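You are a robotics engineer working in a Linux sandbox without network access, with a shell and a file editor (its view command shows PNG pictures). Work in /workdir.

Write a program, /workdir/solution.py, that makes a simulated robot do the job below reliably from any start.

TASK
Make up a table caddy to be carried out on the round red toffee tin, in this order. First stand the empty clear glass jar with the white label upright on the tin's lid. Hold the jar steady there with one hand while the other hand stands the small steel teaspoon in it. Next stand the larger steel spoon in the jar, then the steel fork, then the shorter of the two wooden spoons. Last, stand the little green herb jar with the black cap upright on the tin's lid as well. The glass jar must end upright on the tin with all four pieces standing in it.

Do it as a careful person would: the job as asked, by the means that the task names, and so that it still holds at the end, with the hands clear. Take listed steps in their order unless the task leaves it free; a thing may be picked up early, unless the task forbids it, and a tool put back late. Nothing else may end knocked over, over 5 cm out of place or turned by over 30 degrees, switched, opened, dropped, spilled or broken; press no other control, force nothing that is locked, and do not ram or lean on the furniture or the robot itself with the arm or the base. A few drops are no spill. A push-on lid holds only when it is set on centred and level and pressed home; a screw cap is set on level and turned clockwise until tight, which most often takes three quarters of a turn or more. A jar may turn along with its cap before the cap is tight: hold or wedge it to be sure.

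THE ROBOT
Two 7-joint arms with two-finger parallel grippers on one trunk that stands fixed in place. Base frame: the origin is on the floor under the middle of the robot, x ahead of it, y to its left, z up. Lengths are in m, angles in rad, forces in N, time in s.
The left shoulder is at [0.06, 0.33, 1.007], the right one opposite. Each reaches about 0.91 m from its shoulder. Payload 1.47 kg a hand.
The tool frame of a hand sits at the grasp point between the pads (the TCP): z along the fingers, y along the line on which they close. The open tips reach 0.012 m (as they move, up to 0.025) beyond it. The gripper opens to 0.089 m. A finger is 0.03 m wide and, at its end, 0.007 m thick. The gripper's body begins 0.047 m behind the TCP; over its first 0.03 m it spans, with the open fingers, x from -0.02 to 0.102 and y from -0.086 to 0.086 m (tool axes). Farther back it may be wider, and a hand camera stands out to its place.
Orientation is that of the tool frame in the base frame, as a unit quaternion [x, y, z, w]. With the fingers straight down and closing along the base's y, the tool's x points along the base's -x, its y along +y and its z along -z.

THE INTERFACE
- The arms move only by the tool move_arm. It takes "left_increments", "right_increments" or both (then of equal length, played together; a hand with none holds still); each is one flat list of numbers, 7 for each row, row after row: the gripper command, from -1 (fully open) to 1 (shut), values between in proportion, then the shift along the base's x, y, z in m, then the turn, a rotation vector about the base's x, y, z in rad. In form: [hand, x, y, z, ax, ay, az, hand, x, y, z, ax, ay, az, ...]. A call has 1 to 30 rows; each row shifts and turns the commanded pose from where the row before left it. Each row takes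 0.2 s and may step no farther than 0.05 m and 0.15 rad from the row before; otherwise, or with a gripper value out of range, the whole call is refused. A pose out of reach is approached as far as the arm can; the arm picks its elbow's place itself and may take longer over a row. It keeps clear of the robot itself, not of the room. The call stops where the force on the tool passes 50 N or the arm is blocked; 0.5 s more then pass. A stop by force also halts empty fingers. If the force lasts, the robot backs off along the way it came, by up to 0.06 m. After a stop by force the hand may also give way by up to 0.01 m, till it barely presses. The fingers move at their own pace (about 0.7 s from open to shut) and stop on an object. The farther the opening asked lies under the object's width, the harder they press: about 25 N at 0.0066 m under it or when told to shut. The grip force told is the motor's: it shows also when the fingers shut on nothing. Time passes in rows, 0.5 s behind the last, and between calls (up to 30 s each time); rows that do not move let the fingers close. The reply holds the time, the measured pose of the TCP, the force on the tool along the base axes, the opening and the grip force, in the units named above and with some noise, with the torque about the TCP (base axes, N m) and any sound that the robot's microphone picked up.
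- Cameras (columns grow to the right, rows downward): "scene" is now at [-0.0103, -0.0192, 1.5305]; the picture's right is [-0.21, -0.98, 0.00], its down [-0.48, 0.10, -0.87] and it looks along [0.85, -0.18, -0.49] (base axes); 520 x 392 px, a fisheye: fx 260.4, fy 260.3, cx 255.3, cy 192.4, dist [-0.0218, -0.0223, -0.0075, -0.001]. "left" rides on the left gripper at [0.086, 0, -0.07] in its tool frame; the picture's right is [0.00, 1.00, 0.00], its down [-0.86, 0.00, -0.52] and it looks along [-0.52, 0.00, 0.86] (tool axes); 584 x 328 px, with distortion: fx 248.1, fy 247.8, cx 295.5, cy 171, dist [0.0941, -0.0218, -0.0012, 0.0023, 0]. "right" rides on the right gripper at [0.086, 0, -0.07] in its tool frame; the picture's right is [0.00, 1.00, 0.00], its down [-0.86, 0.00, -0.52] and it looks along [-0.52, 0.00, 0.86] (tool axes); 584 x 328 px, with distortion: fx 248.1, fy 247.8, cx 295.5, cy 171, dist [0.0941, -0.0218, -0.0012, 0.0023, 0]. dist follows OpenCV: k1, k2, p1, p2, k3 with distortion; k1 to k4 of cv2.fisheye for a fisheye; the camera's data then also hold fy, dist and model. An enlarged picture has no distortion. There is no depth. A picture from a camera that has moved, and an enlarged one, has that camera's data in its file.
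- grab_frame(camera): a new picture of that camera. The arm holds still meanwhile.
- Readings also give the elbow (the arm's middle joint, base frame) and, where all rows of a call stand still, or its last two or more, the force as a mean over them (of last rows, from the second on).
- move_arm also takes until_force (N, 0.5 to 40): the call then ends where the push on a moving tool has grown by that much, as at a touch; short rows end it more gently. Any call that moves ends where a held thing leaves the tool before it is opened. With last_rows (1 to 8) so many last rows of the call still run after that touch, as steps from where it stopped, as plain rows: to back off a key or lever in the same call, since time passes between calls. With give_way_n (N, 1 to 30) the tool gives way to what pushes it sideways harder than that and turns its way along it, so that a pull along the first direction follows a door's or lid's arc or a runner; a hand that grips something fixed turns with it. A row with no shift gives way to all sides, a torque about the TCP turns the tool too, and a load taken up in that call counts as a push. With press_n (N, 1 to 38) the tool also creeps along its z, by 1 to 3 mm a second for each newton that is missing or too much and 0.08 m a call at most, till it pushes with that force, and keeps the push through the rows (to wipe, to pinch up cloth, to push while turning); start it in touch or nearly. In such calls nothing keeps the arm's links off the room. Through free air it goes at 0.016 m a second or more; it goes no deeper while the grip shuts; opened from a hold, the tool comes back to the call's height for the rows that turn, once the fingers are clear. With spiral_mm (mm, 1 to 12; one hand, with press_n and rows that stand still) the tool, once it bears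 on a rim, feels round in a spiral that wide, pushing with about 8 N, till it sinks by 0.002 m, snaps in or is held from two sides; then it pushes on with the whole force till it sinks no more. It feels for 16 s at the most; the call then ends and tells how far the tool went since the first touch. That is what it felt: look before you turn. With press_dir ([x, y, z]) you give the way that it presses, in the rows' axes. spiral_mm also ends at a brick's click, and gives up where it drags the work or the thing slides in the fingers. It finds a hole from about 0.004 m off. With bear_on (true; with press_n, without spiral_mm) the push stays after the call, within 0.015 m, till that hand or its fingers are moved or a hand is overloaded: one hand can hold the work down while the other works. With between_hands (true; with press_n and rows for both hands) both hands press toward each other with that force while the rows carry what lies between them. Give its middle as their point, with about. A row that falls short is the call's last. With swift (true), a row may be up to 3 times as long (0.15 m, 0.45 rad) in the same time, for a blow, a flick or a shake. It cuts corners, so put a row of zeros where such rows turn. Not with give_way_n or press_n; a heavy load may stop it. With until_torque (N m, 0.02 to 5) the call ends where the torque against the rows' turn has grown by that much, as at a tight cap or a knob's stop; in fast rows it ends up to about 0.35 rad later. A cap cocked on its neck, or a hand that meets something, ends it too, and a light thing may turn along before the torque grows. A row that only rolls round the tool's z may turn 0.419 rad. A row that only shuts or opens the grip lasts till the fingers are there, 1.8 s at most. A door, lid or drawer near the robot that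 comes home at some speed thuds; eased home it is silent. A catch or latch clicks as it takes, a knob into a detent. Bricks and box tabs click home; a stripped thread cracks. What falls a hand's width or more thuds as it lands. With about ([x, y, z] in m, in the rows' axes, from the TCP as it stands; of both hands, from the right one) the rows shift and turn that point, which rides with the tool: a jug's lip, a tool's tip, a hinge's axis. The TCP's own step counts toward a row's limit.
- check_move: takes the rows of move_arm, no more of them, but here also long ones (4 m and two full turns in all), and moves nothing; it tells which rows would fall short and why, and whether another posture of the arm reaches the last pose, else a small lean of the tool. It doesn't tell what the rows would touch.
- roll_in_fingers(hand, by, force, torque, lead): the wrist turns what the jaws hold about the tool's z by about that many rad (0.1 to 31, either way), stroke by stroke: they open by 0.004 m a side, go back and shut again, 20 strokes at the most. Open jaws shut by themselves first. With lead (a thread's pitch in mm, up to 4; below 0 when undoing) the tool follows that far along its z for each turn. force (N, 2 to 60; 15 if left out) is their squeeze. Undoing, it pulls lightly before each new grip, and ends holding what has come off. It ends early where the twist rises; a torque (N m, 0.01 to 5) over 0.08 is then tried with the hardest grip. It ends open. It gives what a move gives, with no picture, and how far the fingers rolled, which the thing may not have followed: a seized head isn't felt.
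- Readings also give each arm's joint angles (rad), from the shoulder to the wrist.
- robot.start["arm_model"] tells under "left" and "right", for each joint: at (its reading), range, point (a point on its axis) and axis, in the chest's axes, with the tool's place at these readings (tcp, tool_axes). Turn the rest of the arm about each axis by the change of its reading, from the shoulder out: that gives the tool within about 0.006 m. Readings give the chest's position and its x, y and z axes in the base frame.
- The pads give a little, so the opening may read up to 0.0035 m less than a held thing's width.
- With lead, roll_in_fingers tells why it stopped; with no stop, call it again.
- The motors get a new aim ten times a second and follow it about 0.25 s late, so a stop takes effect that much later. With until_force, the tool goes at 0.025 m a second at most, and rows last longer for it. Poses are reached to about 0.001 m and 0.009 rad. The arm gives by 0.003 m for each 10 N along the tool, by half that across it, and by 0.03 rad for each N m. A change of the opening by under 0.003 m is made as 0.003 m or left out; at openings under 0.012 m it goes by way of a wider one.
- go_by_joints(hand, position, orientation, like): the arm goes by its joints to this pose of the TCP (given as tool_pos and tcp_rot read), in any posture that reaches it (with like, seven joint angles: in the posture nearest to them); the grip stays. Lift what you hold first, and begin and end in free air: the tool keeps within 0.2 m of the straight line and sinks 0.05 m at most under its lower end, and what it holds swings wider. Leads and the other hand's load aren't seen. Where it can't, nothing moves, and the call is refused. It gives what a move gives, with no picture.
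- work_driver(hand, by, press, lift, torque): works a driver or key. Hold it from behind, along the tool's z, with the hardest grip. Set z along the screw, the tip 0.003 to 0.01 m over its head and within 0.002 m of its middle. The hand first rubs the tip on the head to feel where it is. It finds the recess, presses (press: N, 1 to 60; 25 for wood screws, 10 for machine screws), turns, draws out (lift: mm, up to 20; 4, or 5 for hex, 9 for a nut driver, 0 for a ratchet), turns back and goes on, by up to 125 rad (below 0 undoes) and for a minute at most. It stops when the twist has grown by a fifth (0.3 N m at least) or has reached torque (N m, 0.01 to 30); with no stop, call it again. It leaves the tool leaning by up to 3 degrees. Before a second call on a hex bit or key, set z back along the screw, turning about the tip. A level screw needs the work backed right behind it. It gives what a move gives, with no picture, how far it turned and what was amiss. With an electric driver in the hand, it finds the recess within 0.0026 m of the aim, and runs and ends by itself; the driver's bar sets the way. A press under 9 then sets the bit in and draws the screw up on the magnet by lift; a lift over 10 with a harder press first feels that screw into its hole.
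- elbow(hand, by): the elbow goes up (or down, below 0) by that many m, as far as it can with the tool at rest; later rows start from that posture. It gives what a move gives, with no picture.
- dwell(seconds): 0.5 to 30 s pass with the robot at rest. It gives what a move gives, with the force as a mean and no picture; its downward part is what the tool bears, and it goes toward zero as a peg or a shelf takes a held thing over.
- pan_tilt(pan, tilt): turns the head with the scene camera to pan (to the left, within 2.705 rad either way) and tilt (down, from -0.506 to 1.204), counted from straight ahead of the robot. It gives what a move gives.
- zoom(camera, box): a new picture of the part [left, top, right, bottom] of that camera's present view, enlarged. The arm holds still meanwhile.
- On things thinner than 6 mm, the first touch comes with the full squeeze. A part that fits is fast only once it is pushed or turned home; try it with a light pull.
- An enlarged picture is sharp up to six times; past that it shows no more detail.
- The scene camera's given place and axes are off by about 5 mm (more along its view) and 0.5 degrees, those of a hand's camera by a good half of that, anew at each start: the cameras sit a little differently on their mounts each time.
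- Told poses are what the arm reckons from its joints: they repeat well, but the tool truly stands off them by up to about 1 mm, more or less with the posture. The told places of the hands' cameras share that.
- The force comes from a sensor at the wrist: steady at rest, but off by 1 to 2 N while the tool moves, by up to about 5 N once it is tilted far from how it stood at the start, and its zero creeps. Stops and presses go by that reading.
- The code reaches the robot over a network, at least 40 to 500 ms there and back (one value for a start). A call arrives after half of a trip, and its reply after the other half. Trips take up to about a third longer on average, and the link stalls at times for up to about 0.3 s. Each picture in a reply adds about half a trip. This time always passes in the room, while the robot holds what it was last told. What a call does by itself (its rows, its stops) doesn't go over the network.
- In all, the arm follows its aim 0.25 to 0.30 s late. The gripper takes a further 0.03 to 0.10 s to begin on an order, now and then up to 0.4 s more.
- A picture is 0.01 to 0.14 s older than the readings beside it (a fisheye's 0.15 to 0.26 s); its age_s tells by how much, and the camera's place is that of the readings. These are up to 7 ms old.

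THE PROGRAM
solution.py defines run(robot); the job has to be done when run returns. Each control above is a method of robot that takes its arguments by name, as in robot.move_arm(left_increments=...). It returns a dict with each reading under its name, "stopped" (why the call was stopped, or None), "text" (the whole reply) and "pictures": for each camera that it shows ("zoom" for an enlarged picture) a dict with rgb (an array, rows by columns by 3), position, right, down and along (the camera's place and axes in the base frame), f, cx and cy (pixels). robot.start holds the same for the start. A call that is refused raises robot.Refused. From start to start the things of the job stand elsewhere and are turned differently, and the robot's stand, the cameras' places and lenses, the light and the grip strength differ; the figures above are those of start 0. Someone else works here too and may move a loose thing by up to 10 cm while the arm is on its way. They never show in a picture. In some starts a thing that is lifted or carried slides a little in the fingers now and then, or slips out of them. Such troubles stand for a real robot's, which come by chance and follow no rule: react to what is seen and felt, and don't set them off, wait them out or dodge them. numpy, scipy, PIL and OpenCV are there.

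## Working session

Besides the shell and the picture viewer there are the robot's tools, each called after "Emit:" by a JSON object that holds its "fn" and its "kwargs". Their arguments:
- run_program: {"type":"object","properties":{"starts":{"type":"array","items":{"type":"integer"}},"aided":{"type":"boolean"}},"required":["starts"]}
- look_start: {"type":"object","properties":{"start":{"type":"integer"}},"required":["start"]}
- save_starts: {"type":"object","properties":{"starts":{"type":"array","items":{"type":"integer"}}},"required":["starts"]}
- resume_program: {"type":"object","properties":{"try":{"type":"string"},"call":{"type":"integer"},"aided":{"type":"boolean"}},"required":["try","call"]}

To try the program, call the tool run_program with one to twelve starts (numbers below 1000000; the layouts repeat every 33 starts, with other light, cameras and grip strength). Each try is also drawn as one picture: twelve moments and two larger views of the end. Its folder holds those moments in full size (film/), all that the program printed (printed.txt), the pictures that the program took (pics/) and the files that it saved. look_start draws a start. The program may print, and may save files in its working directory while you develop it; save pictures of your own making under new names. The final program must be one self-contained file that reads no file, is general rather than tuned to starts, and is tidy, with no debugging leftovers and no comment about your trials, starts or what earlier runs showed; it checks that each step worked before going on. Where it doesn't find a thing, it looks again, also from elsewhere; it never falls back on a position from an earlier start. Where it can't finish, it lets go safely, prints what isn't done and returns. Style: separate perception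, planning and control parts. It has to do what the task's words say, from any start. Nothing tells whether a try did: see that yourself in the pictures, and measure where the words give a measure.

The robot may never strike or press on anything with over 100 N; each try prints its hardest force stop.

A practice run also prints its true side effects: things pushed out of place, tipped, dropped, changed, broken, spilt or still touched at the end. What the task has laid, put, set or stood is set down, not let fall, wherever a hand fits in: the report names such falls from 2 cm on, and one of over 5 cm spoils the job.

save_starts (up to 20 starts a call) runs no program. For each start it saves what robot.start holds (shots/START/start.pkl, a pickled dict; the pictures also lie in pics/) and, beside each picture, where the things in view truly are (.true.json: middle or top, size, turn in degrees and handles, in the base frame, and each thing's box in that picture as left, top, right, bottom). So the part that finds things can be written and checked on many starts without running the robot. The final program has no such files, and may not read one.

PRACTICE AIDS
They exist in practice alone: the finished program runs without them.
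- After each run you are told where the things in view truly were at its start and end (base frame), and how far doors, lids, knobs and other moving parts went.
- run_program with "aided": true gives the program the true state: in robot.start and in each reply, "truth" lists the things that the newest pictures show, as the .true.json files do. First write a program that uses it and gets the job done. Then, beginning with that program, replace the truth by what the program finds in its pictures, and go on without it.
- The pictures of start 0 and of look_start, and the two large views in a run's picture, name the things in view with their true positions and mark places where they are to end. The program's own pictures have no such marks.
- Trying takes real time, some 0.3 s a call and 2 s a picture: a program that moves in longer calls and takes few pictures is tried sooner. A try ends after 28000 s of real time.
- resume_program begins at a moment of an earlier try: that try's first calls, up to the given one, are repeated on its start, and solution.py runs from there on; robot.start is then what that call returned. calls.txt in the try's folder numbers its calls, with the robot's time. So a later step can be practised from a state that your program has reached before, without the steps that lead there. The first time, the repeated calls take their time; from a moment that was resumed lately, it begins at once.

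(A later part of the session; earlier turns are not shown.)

```bash
cd /workdir; cat src/a_head.py src/b_see2.py
```

```text
"""Make up a table caddy on the toffee tin.

The glass jar is stood on the tin's lid, the teaspoon (while the other hand holds the jar), the
spoon, the fork and the short wooden spoon are stood in it, and the herb jar is stood beside it.

Parts: geometry, perception (pictures to things), planning (things to routes), control (routes to
robot calls) and the job itself. Lengths are in m, angles in rad, all in the base frame.
"""
from contextlib import suppress
from copy import copy
from dataclasses import dataclass, replace
from enum import Enum
from functools import lru_cache
from itertools import product
from typing import NamedTuple

import cv2
import numpy as np
from scipy.ndimage import maximum_filter
from scipy.spatial.transform import Rotation

# ======================================================================================
# The things and their measures
# ======================================================================================

WORKTOP = 0.91            # height of the worktop; every pick and set-down ends by touch
CUPBOARD_FRONT, CUPBOARD_BOTTOM = 0.53, 1.45      # the wall cupboards keep within these


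@dataclass(frozen=True, eq=False)
class Shape:
    """A vessel. Its cross-section is a superellipse: round at power 2, squarer above that."""
    name: str
    outline: tuple        # (height, half width) from the foot up
    power: float = 2.0

    @property
    def height(self):
        return self.outline[-1][0]

    @property
    def radius(self):
        return max(half for _, half in self.outline)

    @property
    def reach(self):
        """From its axis to a corner."""
        return self.radius * 2 ** (0.5 - 1 / self.power)

    def wall(self, heights, angles):
        """Points of its wall in its own frame."""
        heights, angles = np.broadcast_arrays(heights, angles)
        cos, sin = np.cos(angles), np.sin(angles)
        out = np.interp(heights, *zip(*self.outline)) / (abs(cos) ** self.power + abs(sin) ** self.power) ** (1 / self.power)
        return np.stack([out * cos, out * sin, heights], -1)

    @lru_cache(maxsize=None)
    def corners(self, sides):
        heights = np.array([height for height, _ in self.outline])[:, None]
        return self.wall(heights, np.arange(sides) * 2 * np.pi / sides).reshape(-1, 3)


TIN = Shape("toffee tin", ((0.0, 0.093), (0.078, 0.095)))
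GLASS = Shape("glass jar", ((0.0, 0.039), (0.005, 0.042), (0.088, 0.042), (0.097, 0.036), (0.114, 0.036)), 3.25)
HERB = Shape("herb jar", ((0.0, 0.0195), (0.068, 0.0195), (0.078, 0.017), (0.098, 0.017)))
SALT = Shape("salt canister", ((0.0, 0.033), (0.145, 0.034)))
LID = WORKTOP + TIN.height


@dataclass(frozen=True, eq=False)
class Kind:
    """A piece of cutlery. Its foot is the end that goes down into the jar."""
    name: str
    outline: tuple        # (distance from the foot, half width, height when it lies) along it
    neck: float           # distance from the foot at which head and handle meet
    grips: tuple          # distances from the foot at which it may be pinched, best first
    wooden: bool = False

    @property
    def length(self):
        return self.outline[-1][0]

    def profile(self, along):
        """Half width and height at these distances from the foot."""
        table = np.array(self.outline)
        return np.interp(along, table[:, 0], table[:, 1]), np.interp(along, table[:, 0], table[:, 2])


TEASPOON = Kind("teaspoon", (
    (0.0, 0.002, 0.012), (0.003, 0.006, 0.012), (0.011, 0.0115, 0.011), (0.023, 0.0145, 0.010),
    (0.034, 0.013, 0.010), (0.042, 0.008, 0.010), (0.047, 0.003, 0.011), (0.090, 0.0038, 0.008),
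    (0.130, 0.0047, 0.003), (0.137, 0.004, 0.002), (0.140, 0.001, 0.002)), 0.047, (0.116, 0.122, 0.128, 0.108))
SPOON = Kind("spoon", (
    (0.0, 0.003, 0.016), (0.004, 0.009, 0.016), (0.015, 0.016, 0.015), (0.031, 0.0195, 0.013),
    (0.046, 0.017, 0.013), (0.057, 0.010, 0.013), (0.063, 0.003, 0.014), (0.120, 0.005, 0.010),
    (0.176, 0.006, 0.004), (0.185, 0.005, 0.003), (0.189, 0.001, 0.003)), 0.063, (0.136, 0.150, 0.165, 0.120, 0.177))
FORK = Kind("fork", (
    (0.0, 0.0115, 0.020), (0.025, 0.012, 0.008), (0.052, 0.0125, 0.003), (0.062, 0.0115, 0.006),
    (0.074, 0.006, 0.011), (0.085, 0.003, 0.013), (0.135, 0.0047, 0.008), (0.183, 0.0056, 0.003),
    (0.191, 0.0046, 0.002), (0.195, 0.001, 0.002)), 0.085, (0.138, 0.152, 0.168, 0.122, 0.182))
WOODEN_SPOON = Kind("short wooden spoon", (
    (0.0, 0.004, 0.0055), (0.003, 0.0056, 0.0055), (0.187, 0.005, 0.0065), (0.191, 0.011, 0.0065),
    (0.202, 0.0175, 0.0065), (0.216, 0.020, 0.0065), (0.231, 0.017, 0.0065), (0.242, 0.009, 0.0065),
    (0.246, 0.002, 0.0065)), 0.187, (0.160, 0.145, 0.130, 0.118), wooden=True)
KINDS = (TEASPOON, SPOON, FORK, WOODEN_SPOON)

# ======================================================================================
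# Geometry
# ======================================================================================

UP = np.array([0.0, 0.0, 1.0])
deg = np.radians


def heading(azimuth):
    return np.array([np.cos(azimuth), np.sin(azimuth), 0.0])


def azimuth_of(vector):
    return float(np.arctan2(vector[1], vector[0]))


def nearest_angle(angle, to, period=2 * np.pi):
    return to + (angle - to + period / 2) % period - period / 2


def at_height(point, z):
    return np.array([point[0], point[1], z], float)


def apart(a, b):
    """Level distance between two points."""
    return float(np.hypot(a[0] - b[0], a[1] - b[1]))


def turn_between(first, second):
    return Rotation.from_matrix(second @ first.T).as_rotvec()


@dataclass(frozen=True, eq=False)
class Pose:
    """A hand whose fingers close level. They lean from straight down toward the azimuth, which is
    also the camera's side. The azimuth is not wrapped: it tells how the wrist is wound."""
    point: np.ndarray
    azimuth: float
    lean: float

    @property
    def axes(self):
        ahead, sin, cos = heading(self.azimuth), np.sin(self.lean), np.cos(self.lean)
        return np.column_stack([ahead * cos + UP * sin, [ahead[1], -ahead[0], 0.0], ahead * sin - UP * cos])

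    def moved(self, shift):
        return replace(self, point=self.point + shift)

    def at(self, z):
        return replace(self, point=at_height(self.point, z))

    def placing(self, local, target):
        """The same bearing, moved so that a point of the tool frame lies at the target."""
        return replace(self, point=target - self.axes @ local)

    def to_base(self, local):
        return self.point + local @ self.axes.T

    def to_tool(self, points):
        return (points - self.point) @ self.axes


@dataclass(frozen=True, eq=False)
class Vessel:
    """A vessel at its spot (the point of the surface under its middle). The yaw is the way that a
    face looks, or, if it has fallen over, the way that its top points."""
    shape: Shape
    spot: np.ndarray
    yaw: float = 0.0
    fallen: bool = False

    @property
    def what(self):
        return self.shape

    @property
    def is_new(self):
        """Whether it has come to its place since the start, at which the lid is bare."""
        return self.spot[2] == LID

    @property
    def axes(self):
        ahead, side = heading(self.yaw), heading(self.yaw + np.pi / 2)
        return np.column_stack([-UP, side, ahead] if self.fallen else [ahead, side, UP])

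    @property
    def foot(self):
        if self.fallen:
            return self.spot + self.shape.radius * UP - self.shape.height / 2 * heading(self.yaw)
        return self.spot

    def to_base(self, local):
        return self.foot + local @ self.axes.T

    def on_axis(self, height):
        return self.foot + np.multiply.outer(height, self.axes[:, 2])

    def hull(self, sides=8):
        return self.to_base(self.shape.corners(sides))

    @property
    def period(self):
        """The turn after which it looks the same again."""
        return 2 * np.pi if self.fallen else np.pi / 2 if self.shape.power > 2 else 0.0


@dataclass(frozen=True, eq=False)
class Piece:
    """A lying piece at its spot (the point of the surface under its middle). Its foot points to the yaw."""
    kind: Kind
    spot: np.ndarray
    yaw: float
    is_new: bool = False      # whether it has come to its place since the start
    period, fallen = 2 * np.pi, True

    @property
    def what(self):
        return self.kind

    def to_base(self, local):
        return self.spot + local @ np.array([heading(self.yaw), heading(self.yaw + np.pi / 2), UP])

    def hull(self, sides=8):
        along = np.linspace(0.0, self.kind.length, sides)
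        aside = np.outer(self.kind.profile(along)[0], heading(self.yaw + np.pi / 2))
        return np.concatenate([self.spine(along) + side * aside for side in (-1, 1)])

    def spine(self, along):
        """Points of its middle line at these distances from the foot."""
        along = np.asarray(along, float)
        ahead = (self.kind.length / 2 - along)[..., None] * heading(self.yaw)
        return self.spot + ahead + self.kind.profile(along)[1][..., None] * UP


def shifted(thing, shift):
    return replace(thing, spot=thing.spot + shift)


def agree(first, second, within):
    """Whether two sightings show a thing in the same place and stance."""
    return first.fallen == second.fallen and np.linalg.norm(first.spot - second.spot) < within


def stands_on(thing, tin):
    """Whether a vessel is upright and wholly on the tin's lid."""
    return (not thing.fallen and thing.spot[2] == LID
            and apart(thing.spot, tin.spot) + thing.shape.radius < TIN.radius + 0.003)


def post(spot, radius, height):
    """An obstacle: an upright cylinder as (x, y, radius, bottom, top)."""
    return spot[0], spot[1], radius, spot[2], spot[2] + height


def posts_of(thing):
    if isinstance(thing, Piece):
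        along = np.linspace(0.004, thing.kind.length - 0.004, 24)
        return [post(at_height(point, thing.spot[2]), max(half, 0.005), height + 0.004)
                for point, half, height in zip(thing.spine(along), *thing.kind.profile(along))]
    shape = thing.shape
    if thing.fallen:
        return [post(at_height(point, thing.spot[2]), shape.radius, 2 * shape.radius)
                for point in thing.on_axis(shape.height * np.array([0.2, 0.5, 0.8]))]
    return [post(thing.spot, shape.reach, shape.height)]


def clearances(points, posts):
    """Each point's distance from the obstacles and the cupboards overhead."""
    points = np.reshape(points, (-1, 3))
    x, y, radius, bottom, top = np.reshape(posts, (-1, 5)).T
    out = np.hypot(points[:, :1] - x, points[:, 1:2] - y) - radius
    over = np.maximum(points[:, 2:] - top, bottom - points[:, 2:])
    distance = np.hypot(np.maximum(out, 0), np.maximum(over, 0)) + np.minimum(np.maximum(out, over), 0)
    return np.minimum(distance.min(1, initial=np.inf),
                      np.maximum(CUPBOARD_FRONT - points[:, 0], CUPBOARD_BOTTOM - points[:, 2]))


def room_round(points, posts):
    return float(clearances(points, posts).min())


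# ======================================================================================
# Perception: the cameras
# ======================================================================================


def finger_lines(gap):
    """The outlines of the two finger tips as the hand's camera sees them, in the tool frame."""
    half, tip = gap / 2 + 0.0012, finger_reach(gap)
    line = np.array([(-0.015, half, tip - 0.034), (-0.015, half, tip - 0.0005), (0.015, half, tip - 0.0005),
                     (0.015, half + 0.007, tip), (0.015, half + 0.007, tip - 0.014), (0.015, half + 0.008, tip - 0.028)])
    return [resampled(line * [1, side, 1], 34) for side in (-1, 1)]


def finger_outlines(gap):
    """Points that enclose each finger with its links, in the tool frame."""
    half, tip = gap / 2, finger_reach(gap)
    return [np.array([(x, side * (half + out), tip - back) for x in (-0.015, 0.015)
                      for out, back in ((0.0, 0.0), (0.008, 0.0), (0.0, 0.06), (0.03, 0.04))]) for side in (-1, 1)]


class HandCamera:
    """It sits a little off its told place; where it sees its own open fingers tells how far."""
    WHOLE, MIDDLE = [0, 0, 584, 328], [146, 82, 438, 246]
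    OFFSETS = np.array(list(product(np.arange(-18, 19) * 0.0006, repeat=3)))

    def __init__(self):
        self.evidence = -20.0 * (self.OFFSETS ** 2).sum(1)

    def view(self, picture, point, axes, gap):
        view = View(picture)
        steps = point + segments(*finger_lines(gap)) @ axes.T
        if gap > FULL_OPENING - 0.002 and view.shows(steps[0, 0]):
            self.evidence += np.concatenate([means_along(view, steps, faint_edges, -part @ axes.T, 0.0006)[0]
                                             for part in np.array_split(self.OFFSETS, 4)])
        view.place = view.place + axes @ self.OFFSETS[self.evidence.argmax()]
        return view.without(*(point + outline @ axes.T for outline in finger_outlines(gap)))


class Sight:
    """Takes the pictures, and keeps those of the present round."""
    SCANNED = np.array([(0.56, -0.15, WORKTOP + 0.03), (0.5, 0.25, WORKTOP)])

    def __init__(self, link):
        self.link = link
        self.cameras = {"left": HandCamera(), "right": HandCamera()}
        self.whole = self.head_error = None
        self.first_views = [None] * len(self.SCANNED)
        self.head_views, self.hand_views = [], []
        self.lid_view = None

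    def turn_head(self):
        self.link.call("pan_tilt", pan=0.0, tilt=0.8)
        self.whole = self.link.call("grab_frame", camera="scene")["pictures"]["scene"]

    def zoom(self, camera, box):
        return self.link.call("zoom", camera=camera, box=[int(side) for side in box])["pictures"]["zoom"]

    def close_up(self, point, half, earlier=None):
        """The head's view of a square round a point, to be compared with an earlier one if that is of the same place."""
        whole = self.whole
        seen = np.array([whole["right"], whole["down"], whole["along"]]) @ (point - whole["position"])
        aside, distance = max(np.hypot(*seen[:2]), 1e-9), np.linalg.norm(seen)
        pixel = [whole["cx"], whole["cy"]] + whole["f"] * np.arcsin(aside / distance) * seen[:2] / aside
        box = np.tile(pixel, 2) + whole["f"] * half / distance * np.array([-1, -1, 1, 1])
        same = earlier is not None and np.abs(box - earlier.box).max() < 3
        box = earlier.box if same else np.clip(box, 0, whole["rgb"].shape[1::-1] * 2)
        view = View(self.zoom("scene", box))
        view.box, view.earlier = box, earlier if same else view
        if self.head_error is not None:
            view.axes = view.axes @ self.head_error.T
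        return view

    def align_head(self, as_seen, truly):
        """The head's camera is a little off its told axes; a point that a hand has seen too tells how far."""
        rays = [(point - self.whole["position"]) / np.linalg.norm(point - self.whole["position"]) for point in (as_seen, truly)]
        self.head_error = Rotation.from_rotvec(np.cross(*rays)).as_matrix()

    def scan(self):
        """Begin a round with new views of the worktop from the head."""
        self.head_views = [self.close_up(point, 0.27, first) for point, first in zip(self.SCANNED, self.first_views)]
        self.first_views = [view.earlier for view in self.head_views]
        self.hand_views = []

    def hand_view(self, arm, box=HandCamera.WHOLE):
        picture = self.zoom(arm.side, box)
        return self.cameras[arm.side].view(picture, arm.reading("tool_pos"), arm.measured_axes, arm.gap)

    def look_with(self, arm):
        self.hand_views.append(self.hand_view(arm))

    def has_been_over(self, spot):
        return any(apart(view.place, spot) < 0.06 for view in self.hand_views)

    def look_at_lid(self, tin):
        """A new close view of the lid and the room over it, to be compared with the first one of the tin at this place."""
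        self.lid_view = self.close_up(tin.on_axis(0.24), 0.19, self.lid_view and self.lid_view.earlier)
        return self.lid_view

    def vessel(self, shape, others, fallen=False):
        """A vessel on the worktop or the lid, or None. It is taken to be upright unless it may have
        fallen. Clear glass is too faint for the head to find on the worktop."""
        views = self.hand_views + self.head_views * (shape is not GLASS)
        places = [(views, FRONT if shape is HERB and not fallen else ANYWHERE)]
        if shape in (GLASS, HERB):
            places += [([*self.hand_views, self.lid_view], lid) for lid in on_lid(others)]
        fit = best_of(fit for (views, anchors), lying in product(places, {False, fallen})
                      for fit in search(views, Vessel(shape, np.zeros(3), 0.0, lying), anchors, others))
        return fit.thing if is_clear(fit) else None

    def pieces(self, wanted, last, vessels, anywhere, tried):
        """The best fits of the wanted piece and of those that are not where they last lay (None if never seen)."""
        views, stayed, areas = self.head_views + self.hand_views, [], {}
        for kind, piece in last.items():
            if kind is wanted and anywhere:
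                areas[kind] = [ANYWHERE, *on_lid(vessels)]
            elif piece is None:
                areas[kind] = [FRONT]
            elif kind is not wanted and confirmed(leaving_out(views, vessels, piece.spot), piece).rating > 2.0:
                stayed.append(piece)
            else:
                areas[kind] = [list(at_height(piece.spot, WORKTOP) + level_grid(0.11, 0.11)), *on_lid(vessels)]
        return find_pieces(views, last, areas, vessels + stayed, tried)

    def bears_out(self, fit, vessels):
        """Whether a piece's fit is clear, and a hand's camera shows the piece too."""
        return is_clear(fit) and confirmed(leaving_out(self.hand_views, vessels, fit.thing.spot), fit.thing).rating > 5.0

    def close_look(self, arm, thing, others, from_above=False):
        """The thing as the hand's camera sees it close to where it was, or None. Only a look from
        above tells a vessel's yaw."""
        view = self.hand_view(arm, HandCamera.MIDDLE if from_above and thing.what is GLASS else HandCamera.WHOLE)
        reach = 0.03 if thing.what is TIN else 0.02
        if isinstance(thing, Piece):
            fit, least = refined(*leaving_out([view], others, thing.spot), thing, reach), 4.0
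        else:
            turns = (0.0, np.pi / 4) if from_above and thing.period == np.pi / 2 else (0.0,)
            fit, least = best_of(refined(view, replace(thing, yaw=thing.yaw + turn), reach, from_above) for turn in turns), 1.0
        return fit.thing if fit.rating > least and agree(fit.thing, thing, reach - 0.003) else None

    def on_lid_now(self, jar, arms):
        """A jar as the newest view of the lid shows it, past the hands, or None."""
        view = self.lid_view.without(*(arm.pose.to_base(hand_points(arm.opening)) for arm in arms))
        fit = refined(view, jar, 0.06)
        return fit.thing if fit.rating > 0.0 else None

    def open_worktop(self, things):
        """A test for whether the head sees bare worktop, or one of the things, at and a little in front of each point."""
        views = [view.without(*hulls(things), margin=0.014) for view in self.head_views]

        def is_free(points):
            points = np.stack([points, points - [0.035, 0.0, 0.0]], 1)
            return np.max([sampled(view, off_worktop, points).max(1) for view in views], axis=0) < 0.5

        return is_free
```

```bash
cd /workdir; cat src/b_see.py
```

```text
# ======================================================================================
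# Perception: pictures and their layers
# ======================================================================================


def smooth(image, sigma):
    return cv2.GaussianBlur(image, (0, 0), sigma)


def ramp(values, low, high):
    return np.clip((values - low) / (high - low), 0.0, 1.0)


class View:
    """An enlarged, and so undistorted, picture with its camera."""

    def __init__(self, picture):
        self.place = np.array(picture["position"], float)
        self.axes = Rotation.from_matrix([picture["right"], picture["down"], picture["along"]]).as_matrix()
        self.focal, self.centre = picture["f"], np.array([picture["cx"], picture["cy"]], np.float32)
        self.scale = self.focal / (self.place[2] - WORKTOP)       # about so many pixels to a metre
        self.rgb = np.ascontiguousarray(picture["rgb"], np.uint8)
        self.colour = np.log(smooth(self.rgb.astype(np.float32), 0.7) + 8)
        pixels = self.colour[::4, ::4].reshape(-1, 3)
        lit = pixels[pixels.mean(1) > np.median(pixels.mean(1))]
        self.white = np.median(lit[np.ptp(lit, axis=1) <= np.median(np.ptp(lit, axis=1))], axis=0)
        self.colour -= self.white
        self.box = self.earlier = None      # of a view from the head: its part of the whole, and one to compare with
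        self.visible = np.ones(self.rgb.shape[:2], np.float32)
        self.drawings, self.layers = {}, {}

    def to_camera(self, points):
        return ((points - self.place) @ self.axes.T).astype(np.float32)

    def project(self, points):
        seen = self.to_camera(points)
        return seen[..., :2] * (self.focal / np.maximum(seen[..., 2:], 0.01)) + self.centre

    def shows(self, point, margin=0.0):
        half = np.array(self.visible.shape[::-1]) / 2
        return bool(np.all(np.abs(self.project(point) - half) < half + margin * self.scale))

    def without(self, *hulls, margin=0.002):
        """The same view, with what lies within the outline of each set of points left out of account."""
        view = copy(self)
        view.visible, view.layers = self.visible.copy(), {}
        for hull in hulls:
            if self.to_camera(hull)[:, 2].min() > 0.01:
                outline = cv2.convexHull(np.round(self.project(hull)).astype(np.int32))
                cv2.fillConvexPoly(view.visible, outline, 0.0)
                cv2.polylines(view.visible, [outline], True, 0.0, max(5, int(2 * margin * self.scale)))
        return view

    def against(self, earlier):
        """The same view, to be compared with another earlier one."""
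        view = copy(self)
        view.earlier, view.drawings, view.layers = earlier, {}, {}
        return view

    def drawn(self, draw):
        """What a function draws from the picture."""
        if draw not in self.drawings:
            self.drawings[draw] = draw(self)
        return self.drawings[draw]

    def layer(self, draw, blur):
        """The same where it is visible, blurred by a length, with the visibility as a last channel."""
        if (draw, blur) not in self.layers:
            layer = np.dstack([self.drawn(draw), np.ones_like(self.visible)]).astype(np.float32)
            self.layers[draw, blur] = smooth(layer * self.visible[..., None], max(blur * self.scale, 0.3))
        return self.layers[draw, blur]


def structure(view):
    """The direction of edges as a doubled angle, in which a step up counts like a step down, and their strength."""
    across, down = (cv2.Scharr(view.colour, -1, *order) / 32 for order in ((1, 0), (0, 1)))
    parts = down ** 2 - across ** 2, -2 * across * down, down ** 2 + across ** 2
    return smooth(np.dstack([part.mean(2) for part in parts]), 0.8)


def edges(view, least=0.06):
    tensor = view.drawn(structure)
    return tensor[..., :2] / (tensor[..., 2:] + least ** 2)


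def faint_edges(view):
    return edges(view, 0.025)


def busy(view):
    strength = view.drawn(structure)[..., 2]
    return strength / (strength + 0.1 ** 2)


def red(view):
    r, g, b = cv2.split(view.colour)
    return ramp(r - np.maximum(g, b), 0.1, 1.0) * ramp(g - b, 0.6, 0.3)


def green(view):
    r, g, b = cv2.split(view.colour)
    return ramp(g - b, 0.15, 0.45) * ramp(g - r, -0.2, -0.05)


def tan(view):
    r, g, b = cv2.split(view.colour)
    return ramp(r - b, 0.15, 0.45) * ramp(r - g, 0.6, 0.45) * ramp(r - g, 0.02, 0.1)


def coloured(view):
    return ramp(np.ptp(view.colour, axis=2), 0.15, 0.45)


def dark(view):
    return ramp(view.colour.max(2), -0.4, -0.9)


def tinted(view):
    """Glass gives what lies behind it a slight cast of green."""
    tint = smooth(view.colour @ np.float32([-0.35, 1.0, -0.65]), 1.5)
    return ramp(tint, -0.03, 0.07) * (1 - view.drawn(coloured))


def surface(view):
    """The picture without the things that are narrower than two fingers."""
    window = min(int(0.03 * view.scale), 60) * 2 + 1
    return np.log(cv2.medianBlur(view.rgb, window).astype(np.float32) + 8) - view.white


def odd(view):
    """How far a pixel's colour is from that of the surface round it."""
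    change = view.colour - view.drawn(surface)
    return ramp(np.abs(change).max(2) + np.ptp(change, axis=2), 0.12, 0.6)


def off_worktop(view):
    """The worktop is light and grey, unlike the hob and what stands at the back."""
    base = view.drawn(surface)
    return np.maximum(ramp(np.ptp(base, axis=2), 0.15, 0.35), ramp(base.mean(2), -0.7, -1.0))


def changed(view):
    """Where the picture differs from the earlier one by more than grain and soft shadows."""
    now, then = (np.log(smooth(each.rgb.astype(np.float32), 1.0) + 25) for each in (view, view.earlier))
    change = now - then
    change -= np.median(change[::4, ::4], axis=(0, 1))
    return ramp(np.abs(change).max(2), 0.06, 0.2)


def cluttered(view):
    """Where there is something other than worktop, and has been from the start."""
    return view.drawn(off_worktop) * ramp(smooth(view.drawn(changed), 0.004 * view.scale), 0.25, 0.1)


def in_sight(view):
    return np.ones_like(view.visible)


# ======================================================================================
# Perception: how the things look
# ======================================================================================


def resampled(line, count, measure=None):
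    """Points at even steps along a line, by its own length or by that of its picture."""
    run = np.r_[0.0, np.cumsum(np.linalg.norm(np.diff(line if measure is None else measure, axis=0), axis=1))]
    return np.column_stack([np.interp(np.linspace(0.0, run[-1], count), run, part) for part in line.T])


def segments(*lines):
    """The steps of lines, each as its two ends."""
    return np.concatenate([np.stack([line[:-1], line[1:]], 1) for line in lines])


@lru_cache(maxsize=None)
def cutlery_parts(kind, count):
    def lines(spans, points, share=1.0, margin=0.0):
        along = np.array([np.linspace(*span, count // points) for span in spans])
        half, height = kind.profile(along)
        return segments(*(line for side in (-1, 1) for line in
                          np.stack([kind.length / 2 - along, side * (share * half + margin), height], -1)))

    end = kind.length
    head, handle = ([(0.0, kind.neck)], [(kind.neck, end)])[::-1 if kind.wooden else 1]
    return {"handle": lines(handle, 4, 0.4), "handle edge": lines(handle, 4), "by the handle": lines(handle, 5, 1, 0.007),
            "head": lines(head, 5, 0.6), "head edge": lines(head, 4), "by the head": lines(head, 5, 1, 0.006),
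            "ends": lines([(0.002, 0.016), (end - 0.016, end - 0.002)], 10, 0.6),
            "beyond": lines([(-0.02, -0.005), (end + 0.005, end + 0.02)], 10),
            "body": lines([(0.0, end)], 4, 0.4), "round": lines([(0.0, end)], 4, 1, 0.016)}


@lru_cache(maxsize=None)
def vessel_parts(shape, count):
    def ring(height, share):
        return segments(shape.wall(height, np.linspace(0.0, 2 * np.pi, count)) * [share, share, 1.0])

    return {"rim": ring(shape.height, 0.99), "band": ring(shape.height, 0.9), "band edge": ring(shape.height, 0.79),
            "top": ring(shape.height, 0.66), "foot": ring(0.003, 0.95)}


def parts_of(view, thing, count):
    """The lines, on and round a thing, along which it is looked for, with about so many steps round it."""
    if isinstance(thing, Piece):
        return {name: thing.to_base(part) for name, part in cutlery_parts(thing.kind, count).items()}
    wall = thing.hull(48)
    pixels = view.project(wall)
    corners = cv2.convexHull(pixels, returnPoints=False)[:, 0]
    corners = np.r_[corners, corners[0]]
    outline = resampled(wall[corners], count, pixels[corners])
    outward = np.cross(np.gradient(outline, axis=0), outline - view.place)
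    outward /= np.maximum(np.linalg.norm(outward, axis=1, keepdims=True), 1e-12)
    axis = thing.on_axis(np.linspace(0.05, 0.6, 5) * thing.shape.height)
    beside = np.cross(thing.axes[:, 2], axis[2] - view.place)
    beside *= thing.shape.radius / max(np.linalg.norm(beside), 1e-9)
    return {**{name: thing.to_base(part) for name, part in vessel_parts(thing.shape, count).items()},
            **{name: segments(outline + out * outward)
               for name, out in (("inside", -0.007), ("outline", 0.0), ("just outside", 0.003), ("outside", 0.008))},
            "body": segments(*(axis + share * beside for share in (-0.75, -0.25, 0.25, 0.75)))}


# A cue is a part, a layer, a weight, and the layer's level there that speaks neither for nor against the thing.
SPOON_CUES = (("handle edge", faint_edges, 8, 0.49), ("handle", faint_edges, 3, 0.48),
              ("head edge", faint_edges, 6, 0.44), ("head", faint_edges, -7, 0.3), ("head", busy, 14, 0.54),
              ("ends", busy, 10, 0.47), ("ends", odd, 4, 0.55), ("beyond", busy, -11, 0.2),
              ("round", edges, -8, 0.04), ("round", busy, -9, 0.13))
CUES = {
    TIN: (("band", red, 12, 0.5), ("top", red, -6, 0.3), ("band edge", edges, 4, 0.3), ("outline", edges, 4, 0.3)),
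    GLASS: (("outline", faint_edges, 12, 0.4), ("just outside", faint_edges, -8, 0.1), ("rim", faint_edges, 7, 0.3),
            ("foot", faint_edges, 3, 0.1), ("inside", tinted, 4, 0.5), ("outside", tinted, -4, 0.4)),
    HERB: (("body", green, 8, 0.3), ("outside", green, -10, 0.1), ("top", dark, 4, 0.7), ("top", green, -4, 0.1),
           ("outline", edges, 8, 0.3), ("just outside", edges, -4, 0.1), ("rim", edges, 3, 0.2)),
    SALT: (("body", tan, 8, 0.5), ("outside", tan, -8, 0.2), ("top", tan, -6, 0.2), ("outline", edges, 10, 0.3),
           ("rim", edges, 6, 0.4)),
    TEASPOON: SPOON_CUES,
    SPOON: SPOON_CUES,
    FORK: (("handle edge", faint_edges, 3, 0.54), ("handle", faint_edges, 5, 0.55), ("handle", coloured, 6, 0.16),
           ("head edge", faint_edges, 8, 0.58), ("head", faint_edges, 4, 0.5), ("ends", faint_edges, 9, 0.47),
           ("ends", busy, 3, 0.45), ("ends", odd, 3, 0.46), ("beyond", busy, -4, 0.22), ("round", edges, -5, 0.04),
           ("round", busy, -5, 0.11)),
    WOODEN_SPOON: (("handle edge", edges, 4, 0.3), ("head edge", edges, 4, 0.3), ("head", tan, 6, 0.5),
                   ("handle", tan, 6, 0.5), ("by the handle", tan, -6, 0.2), ("by the head", tan, -6, 0.2))}
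NEWCOMER_CUES = {
    Vessel: (("inside", changed, 9, 0.25), ("just outside", changed, -6, 0.3), ("outside", changed, -3, 0.3)),
    Piece: (("handle", changed, 4, 0.7), ("head", changed, 4, 0.8))}


def cues_for(view, thing):
    """From a hand, which looks down, a lying piece should be in full sight. The head knows the
    worktop from the start: it sees what has changed, and where there is no room to lie."""
    cues = CUES[thing.what]
    if view.box is None:
        return cues + (("body", in_sight, 4, 0.0),) * isinstance(thing, Piece)
    return cues + NEWCOMER_CUES[type(thing)] * bool(thing.is_new) + (("body", cluttered, -25, 0.0),) * thing.fallen


# ======================================================================================
# Perception: finding the things
# ======================================================================================


def sampled(view, layer, points):
    """A layer's values at rows of points."""
    pixels = view.project(points)
    return cv2.remap(view.layer(layer, 0.001), pixels[..., 0], pixels[..., 1], cv2.INTER_LINEAR)[..., 0]


def means_along(view, steps, layer, shifts, blur):
    """A layer's mean along the steps of a line (for edges: of those that run its way), and how much
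    of the line is visible, for each shift of it."""
    ends, moves = view.to_camera(steps), (shifts @ view.axes.T).astype(np.float32)
    points = ends.mean(1)
    zoom = np.float32(view.focal) / np.maximum(points[:, 2] + moves[:, 2:], 0.01)
    columns, rows = ((points[:, i] + moves[:, i:i + 1]) * zoom + view.centre[i] for i in (0, 1))
    samples = cv2.remap(view.layer(layer, blur), columns, rows, cv2.INTER_LINEAR)
    factors = np.zeros((*samples.shape[1:], 2), np.float32)
    factors[:, 0, 0] = factors[:, -1, 1] = 1.0
    if samples.shape[2] == 3:
        run = np.diff(ends[..., :2] / np.maximum(ends[..., 2:], 0.01), axis=1)[:, 0]
        angle = 2 * np.arctan2(run[:, 1], run[:, 0])
        factors[:, 0, 0], factors[:, 1, 0] = np.cos(angle), np.sin(angle)
    return (samples.reshape(len(shifts), -1) @ factors.reshape(-1, 2)).T / len(steps)


def ratings(view, things, shifts, blur, count):
    """How much the picture speaks for each thing at each shift of it. What is hidden counts for nothing."""
    table = np.zeros((len(things), len(shifts)))
    for row, thing in zip(table, things):
        parts = parts_of(view, thing, count)
        for part, layer, weight, level in cues_for(view, thing):
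            mean, visible = means_along(view, parts[part], layer, shifts, blur)
            row += weight * (mean - level * visible)
    return table


@lru_cache(maxsize=None)
def level_grid(reach, step):
    offsets = np.arange(-round(reach / step), round(reach / step) + 1) * step
    return np.array([(x, y, 0.0) for x in offsets for y in offsets])


class Fit(NamedTuple):
    rating: float
    thing: object


def best_of(fits):
    return max(fits, key=lambda fit: fit.rating, default=Fit(-np.inf, None))


def best_in(table, things, shifts):
    which, shift = np.unravel_index(table.argmax(), table.shape)
    return Fit(float(table[which, shift]), shifted(things[which], shifts[shift]))


def refined(view, thing, reach=0.008, turning=True):
    """The best fit near a thing's place and yaw."""
    turns = np.linspace(-1.0, 1.0, 7) if thing.period and turning else np.zeros(1)
    swing = 0.1 if isinstance(thing, Piece) else 0.25
    for step, blur, share in ((0.002, 0.0012, 1.0), (0.001, 0.0006, 0.4), (0.0004, 0.0006, 0.15)):
        turned, shifts = [replace(thing, yaw=thing.yaw + turn) for turn in swing * share * turns], level_grid(reach, step)
        fit = best_in(ratings(view, turned, shifts, blur, 120), turned, shifts)
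        thing, reach = fit.thing, 2 * step
    return fit


def telling(views, point, margin):
    """The views to judge a place by: the head's, and of the hands' the one from most nearly over it."""
    views = [view for view in views if view.shows(point, margin)]
    from_hands = sorted((view for view in views if view.box is None), key=lambda view: apart(view.place, point))
    return [view for view in views if view.box is not None] + from_hands[:1]


def confirmed(views, thing):
    """A thing's rating summed over the views, each of which may be off by a little, at its place in the best one."""
    fits = [refined(view, thing) for view in telling(views, thing.spot, 0.05)]
    return Fit(sum(fit.rating for fit in fits), best_of(fits).thing or thing)


def peaks(table, things, shifts, count):
    """The best few fits of a table of turns by shifts, each better than its neighbours there."""
    side = round(len(shifts) ** 0.5)
    cube = table.reshape(-1, side, side)
    which, shift = np.nonzero((cube == maximum_filter(cube, (3, 5, 5), mode=("wrap", "nearest", "nearest"))).reshape(table.shape))
    return [Fit(float(table[which[i], shift[i]]), shifted(things[which[i]], shifts[shift[i]]))
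            for i in np.argsort(-table[which, shift])[:count]]


def sightings(views, example, anchors):
    """The best fits of a thing, turned any way, in the squares round the anchors."""
    step, count = (0.1, 12) if isinstance(example, Piece) else (0.26, 4)
    shifts, rough = level_grid(0.06, 0.006), []
    for anchor in anchors:
        things = [replace(example, spot=anchor, yaw=yaw) for yaw in np.arange(0.0, max(example.period - step / 2, 0.01), step)]
        tables = [ratings(view, things, shifts, 0.002, 30) for view in telling(views, anchor, 0.03)]
        if tables:
            side = round(len(shifts) ** 0.5)
            lenient = [maximum_filter(table.reshape(-1, side, side), (1, 3, 3)).reshape(table.shape) for table in tables]
            rough += peaks(0.7 * sum(lenient) + 0.3 * sum(tables), things, shifts, count // 2)
    return [confirmed(views, fit.thing) for fit in sorted(rough, key=lambda fit: -fit.rating)[:count]]


def squares(xs, ys):
    return [np.array([x, y, WORKTOP]) for x in xs for y in ys]


FRONT = squares((0.38, 0.5, 0.62), np.arange(-0.36, 0.4, 0.12))
ANYWHERE = squares((0.38, 0.5, 0.62, 0.74), np.arange(-0.48, 0.5, 0.12))
LEAST_RATING = {TIN: 4.0, SALT: 4.2, HERB: 5.5, GLASS: 3.0, TEASPOON: 7.0, SPOON: 12.0, FORK: 12.0, WOODEN_SPOON: 9.0}


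def inner_points(thing):
    if isinstance(thing, Piece):
        return thing.spine(np.linspace(0.05, 0.95, 30) * thing.kind.length)
    return thing.on_axis(np.linspace(0.1, 0.9, 5) * thing.shape.height)


def clashes(thing, others):
    """Whether a thing would have to be where another one is."""
    return any(np.mean(clearances(inner_points(thing), posts_of(other)) < 0.002) > 0.15 for other in others)


def hulls(things):
    """The outlines of the things; a lying piece in short lengths, since it is not convex."""
    return [part for thing in things for part in
            (thing.hull(24).reshape(2, 6, 4, 3).swapaxes(0, 1).reshape(6, 8, 3) if isinstance(thing, Piece) else [thing.hull(24)])]


def level_with(others, spot):
    """What stands lower than a spot neither hides it nor is in the way."""
    return [thing for thing in others if thing.spot[2] >= spot[2]]


def leaving_out(views, others, spot):
    return [view.without(*hulls(level_with(others, spot))) for view in views]


def search(views, example, anchors, others):
    """The fits of a thing apart from the others."""
    fits = sightings(leaving_out(views, others, anchors[0]), example, anchors)
    return [fit for fit in fits if not clashes(fit.thing, level_with(others, anchors[0]))]


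def on_lid(others):
    """The square of the tin's lid, if the tin is among these things."""
    return [[at_height(thing.spot, LID)] for thing in others if thing.what is TIN]


def is_clear(fit):
    return fit.thing is not None and fit.rating >= LEAST_RATING[fit.thing.what]


def best_piece(views, kind, last, areas, others, tried):
    """The best fit of a piece in the areas or where it last lay. What has been tried in vain comes last."""
    def repeats(piece):
        return sum(agree(piece, other, 0.012) and abs(nearest_angle(piece.yaw - other.yaw, 0.0)) < 0.2 for other in tried)

    fits = [fit for anchors in areas for fit in search(views, last or Piece(kind, np.zeros(3), 0.0), anchors, others)]
    if last and not clashes(last, level_with(others, last.spot)):
        fits.append(confirmed(leaving_out(views, others, last.spot), replace(last, is_new=False)))
    return max(fits, key=lambda fit: (is_clear(fit), fit.rating - 3.0 * repeats(fit.thing)), default=best_of([]))


def find_pieces(views, last, areas, others, tried):
    """The best fit of each kind of piece. The one that is least open to mistake is taken first and
    left out of the pictures, so that no piece passes for two."""
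    def look_for(kind):
        return best_piece(views, kind, last[kind], areas[kind], others + taken, tried)

    found, taken = {}, []
    fits = {kind: look_for(kind) for kind in areas}
    while fits:
        kind = max(fits, key=lambda kind: (kind.wooden, fits[kind].rating))
        fit = fits.pop(kind)
        if fit.thing and clashes(fit.thing, level_with(taken, fit.thing.spot)):
            fits[kind] = look_for(kind)
        else:
            found[kind] = fit
            taken += [fit.thing] * is_clear(fit)
    return found


def has_moved(view, thing):
    """Whether a vessel, which may be partly hidden, shows more clearly somewhere near than where it was."""
    nearby = best_of(sightings([view], thing, [thing.spot + corner for corner in level_grid(0.06, 0.06)[::2]]))
    return nearby.rating > max(refined(view, thing, 0.004).rating + 0.5, 1.0) and not agree(nearby.thing, thing, 0.008)


# ======================================================================================
# Perception: a piece in the fingers or in the jar
# ======================================================================================


def change_ratings(view, kind, spines):
    """How well what has changed in the picture matches a piece, for each of some middle lines (foot first)."""
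    def level(points):
        return sampled(view, changed, points).mean(1)

    shares = np.linspace(0.03, 0.97, 24)
    knots = np.linspace(0.0, 1.0, spines.shape[1])
    line = np.array([np.interp(shares, knots, row) for row in np.eye(len(knots))]).T @ spines
    upward = (spines[:, -1:] - spines[:, :1]) / kind.length
    aside = np.cross(upward, line - view.place)
    aside *= (kind.profile(shares * kind.length)[0][:, None] + 0.007) / np.linalg.norm(aside, axis=2, keepdims=True)
    end = upward * np.array([0.003, 0.006, 0.009, 0.012])[:, None]
    return (level(line) - (level(line + aside) + level(line - aside)) / 2
            + 0.3 * (level(spines[:, :1] + end) - level(spines[:, :1] - end)))


def fit_held(view, pose, kind, spine):
    """A held piece's middle line in the tool frame, from the change that it makes in a picture.
    It may have slid along itself, and swung about the pinch."""
    pinch = np.array([np.interp(0.0, spine[:, 0], part) for part in spine.T])
    upward = (spine[-1] - spine[0]) / kind.length
    best = np.zeros(2)
    for slide, swing in ((0.036, 1.5), (0.004, 0.05)):
        tries = best + np.array(list(product(np.linspace(-slide, slide, 19), np.linspace(-swing, swing, 101))))
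        turns = Rotation.from_rotvec(tries[:, 1:] * [0.0, 1.0, 0.0]).as_matrix()
        spines = pinch + (spine - pinch + tries[:, :1, None] * upward) @ turns.swapaxes(1, 2)
        table = change_ratings(view, kind, pose.to_base(spines))
        choice = np.argmax(table - np.abs(tries) @ [2.0, 0.1])
        best = tries[choice]
    return Fit(float(table[choice]), spines[choice])


def newly_in_jar(view, kind, glass):
    """How much the picture's change looks like a piece that leans from the jar's floor out of its mouth."""
    offsets = level_grid(0.03, 0.006)
    offsets = offsets[np.linalg.norm(offsets, axis=1) < 0.034]
    feet, mouths = (np.array(ends) for ends in zip(*product(glass.on_axis(0.005) + offsets, glass.on_axis(GLASS.height) + offsets)))
    upward = (mouths - feet) / np.linalg.norm(mouths - feet, axis=1, keepdims=True)
    return float(change_ratings(view, kind, np.stack([feet, feet + kind.length * upward], 1)).max())
```

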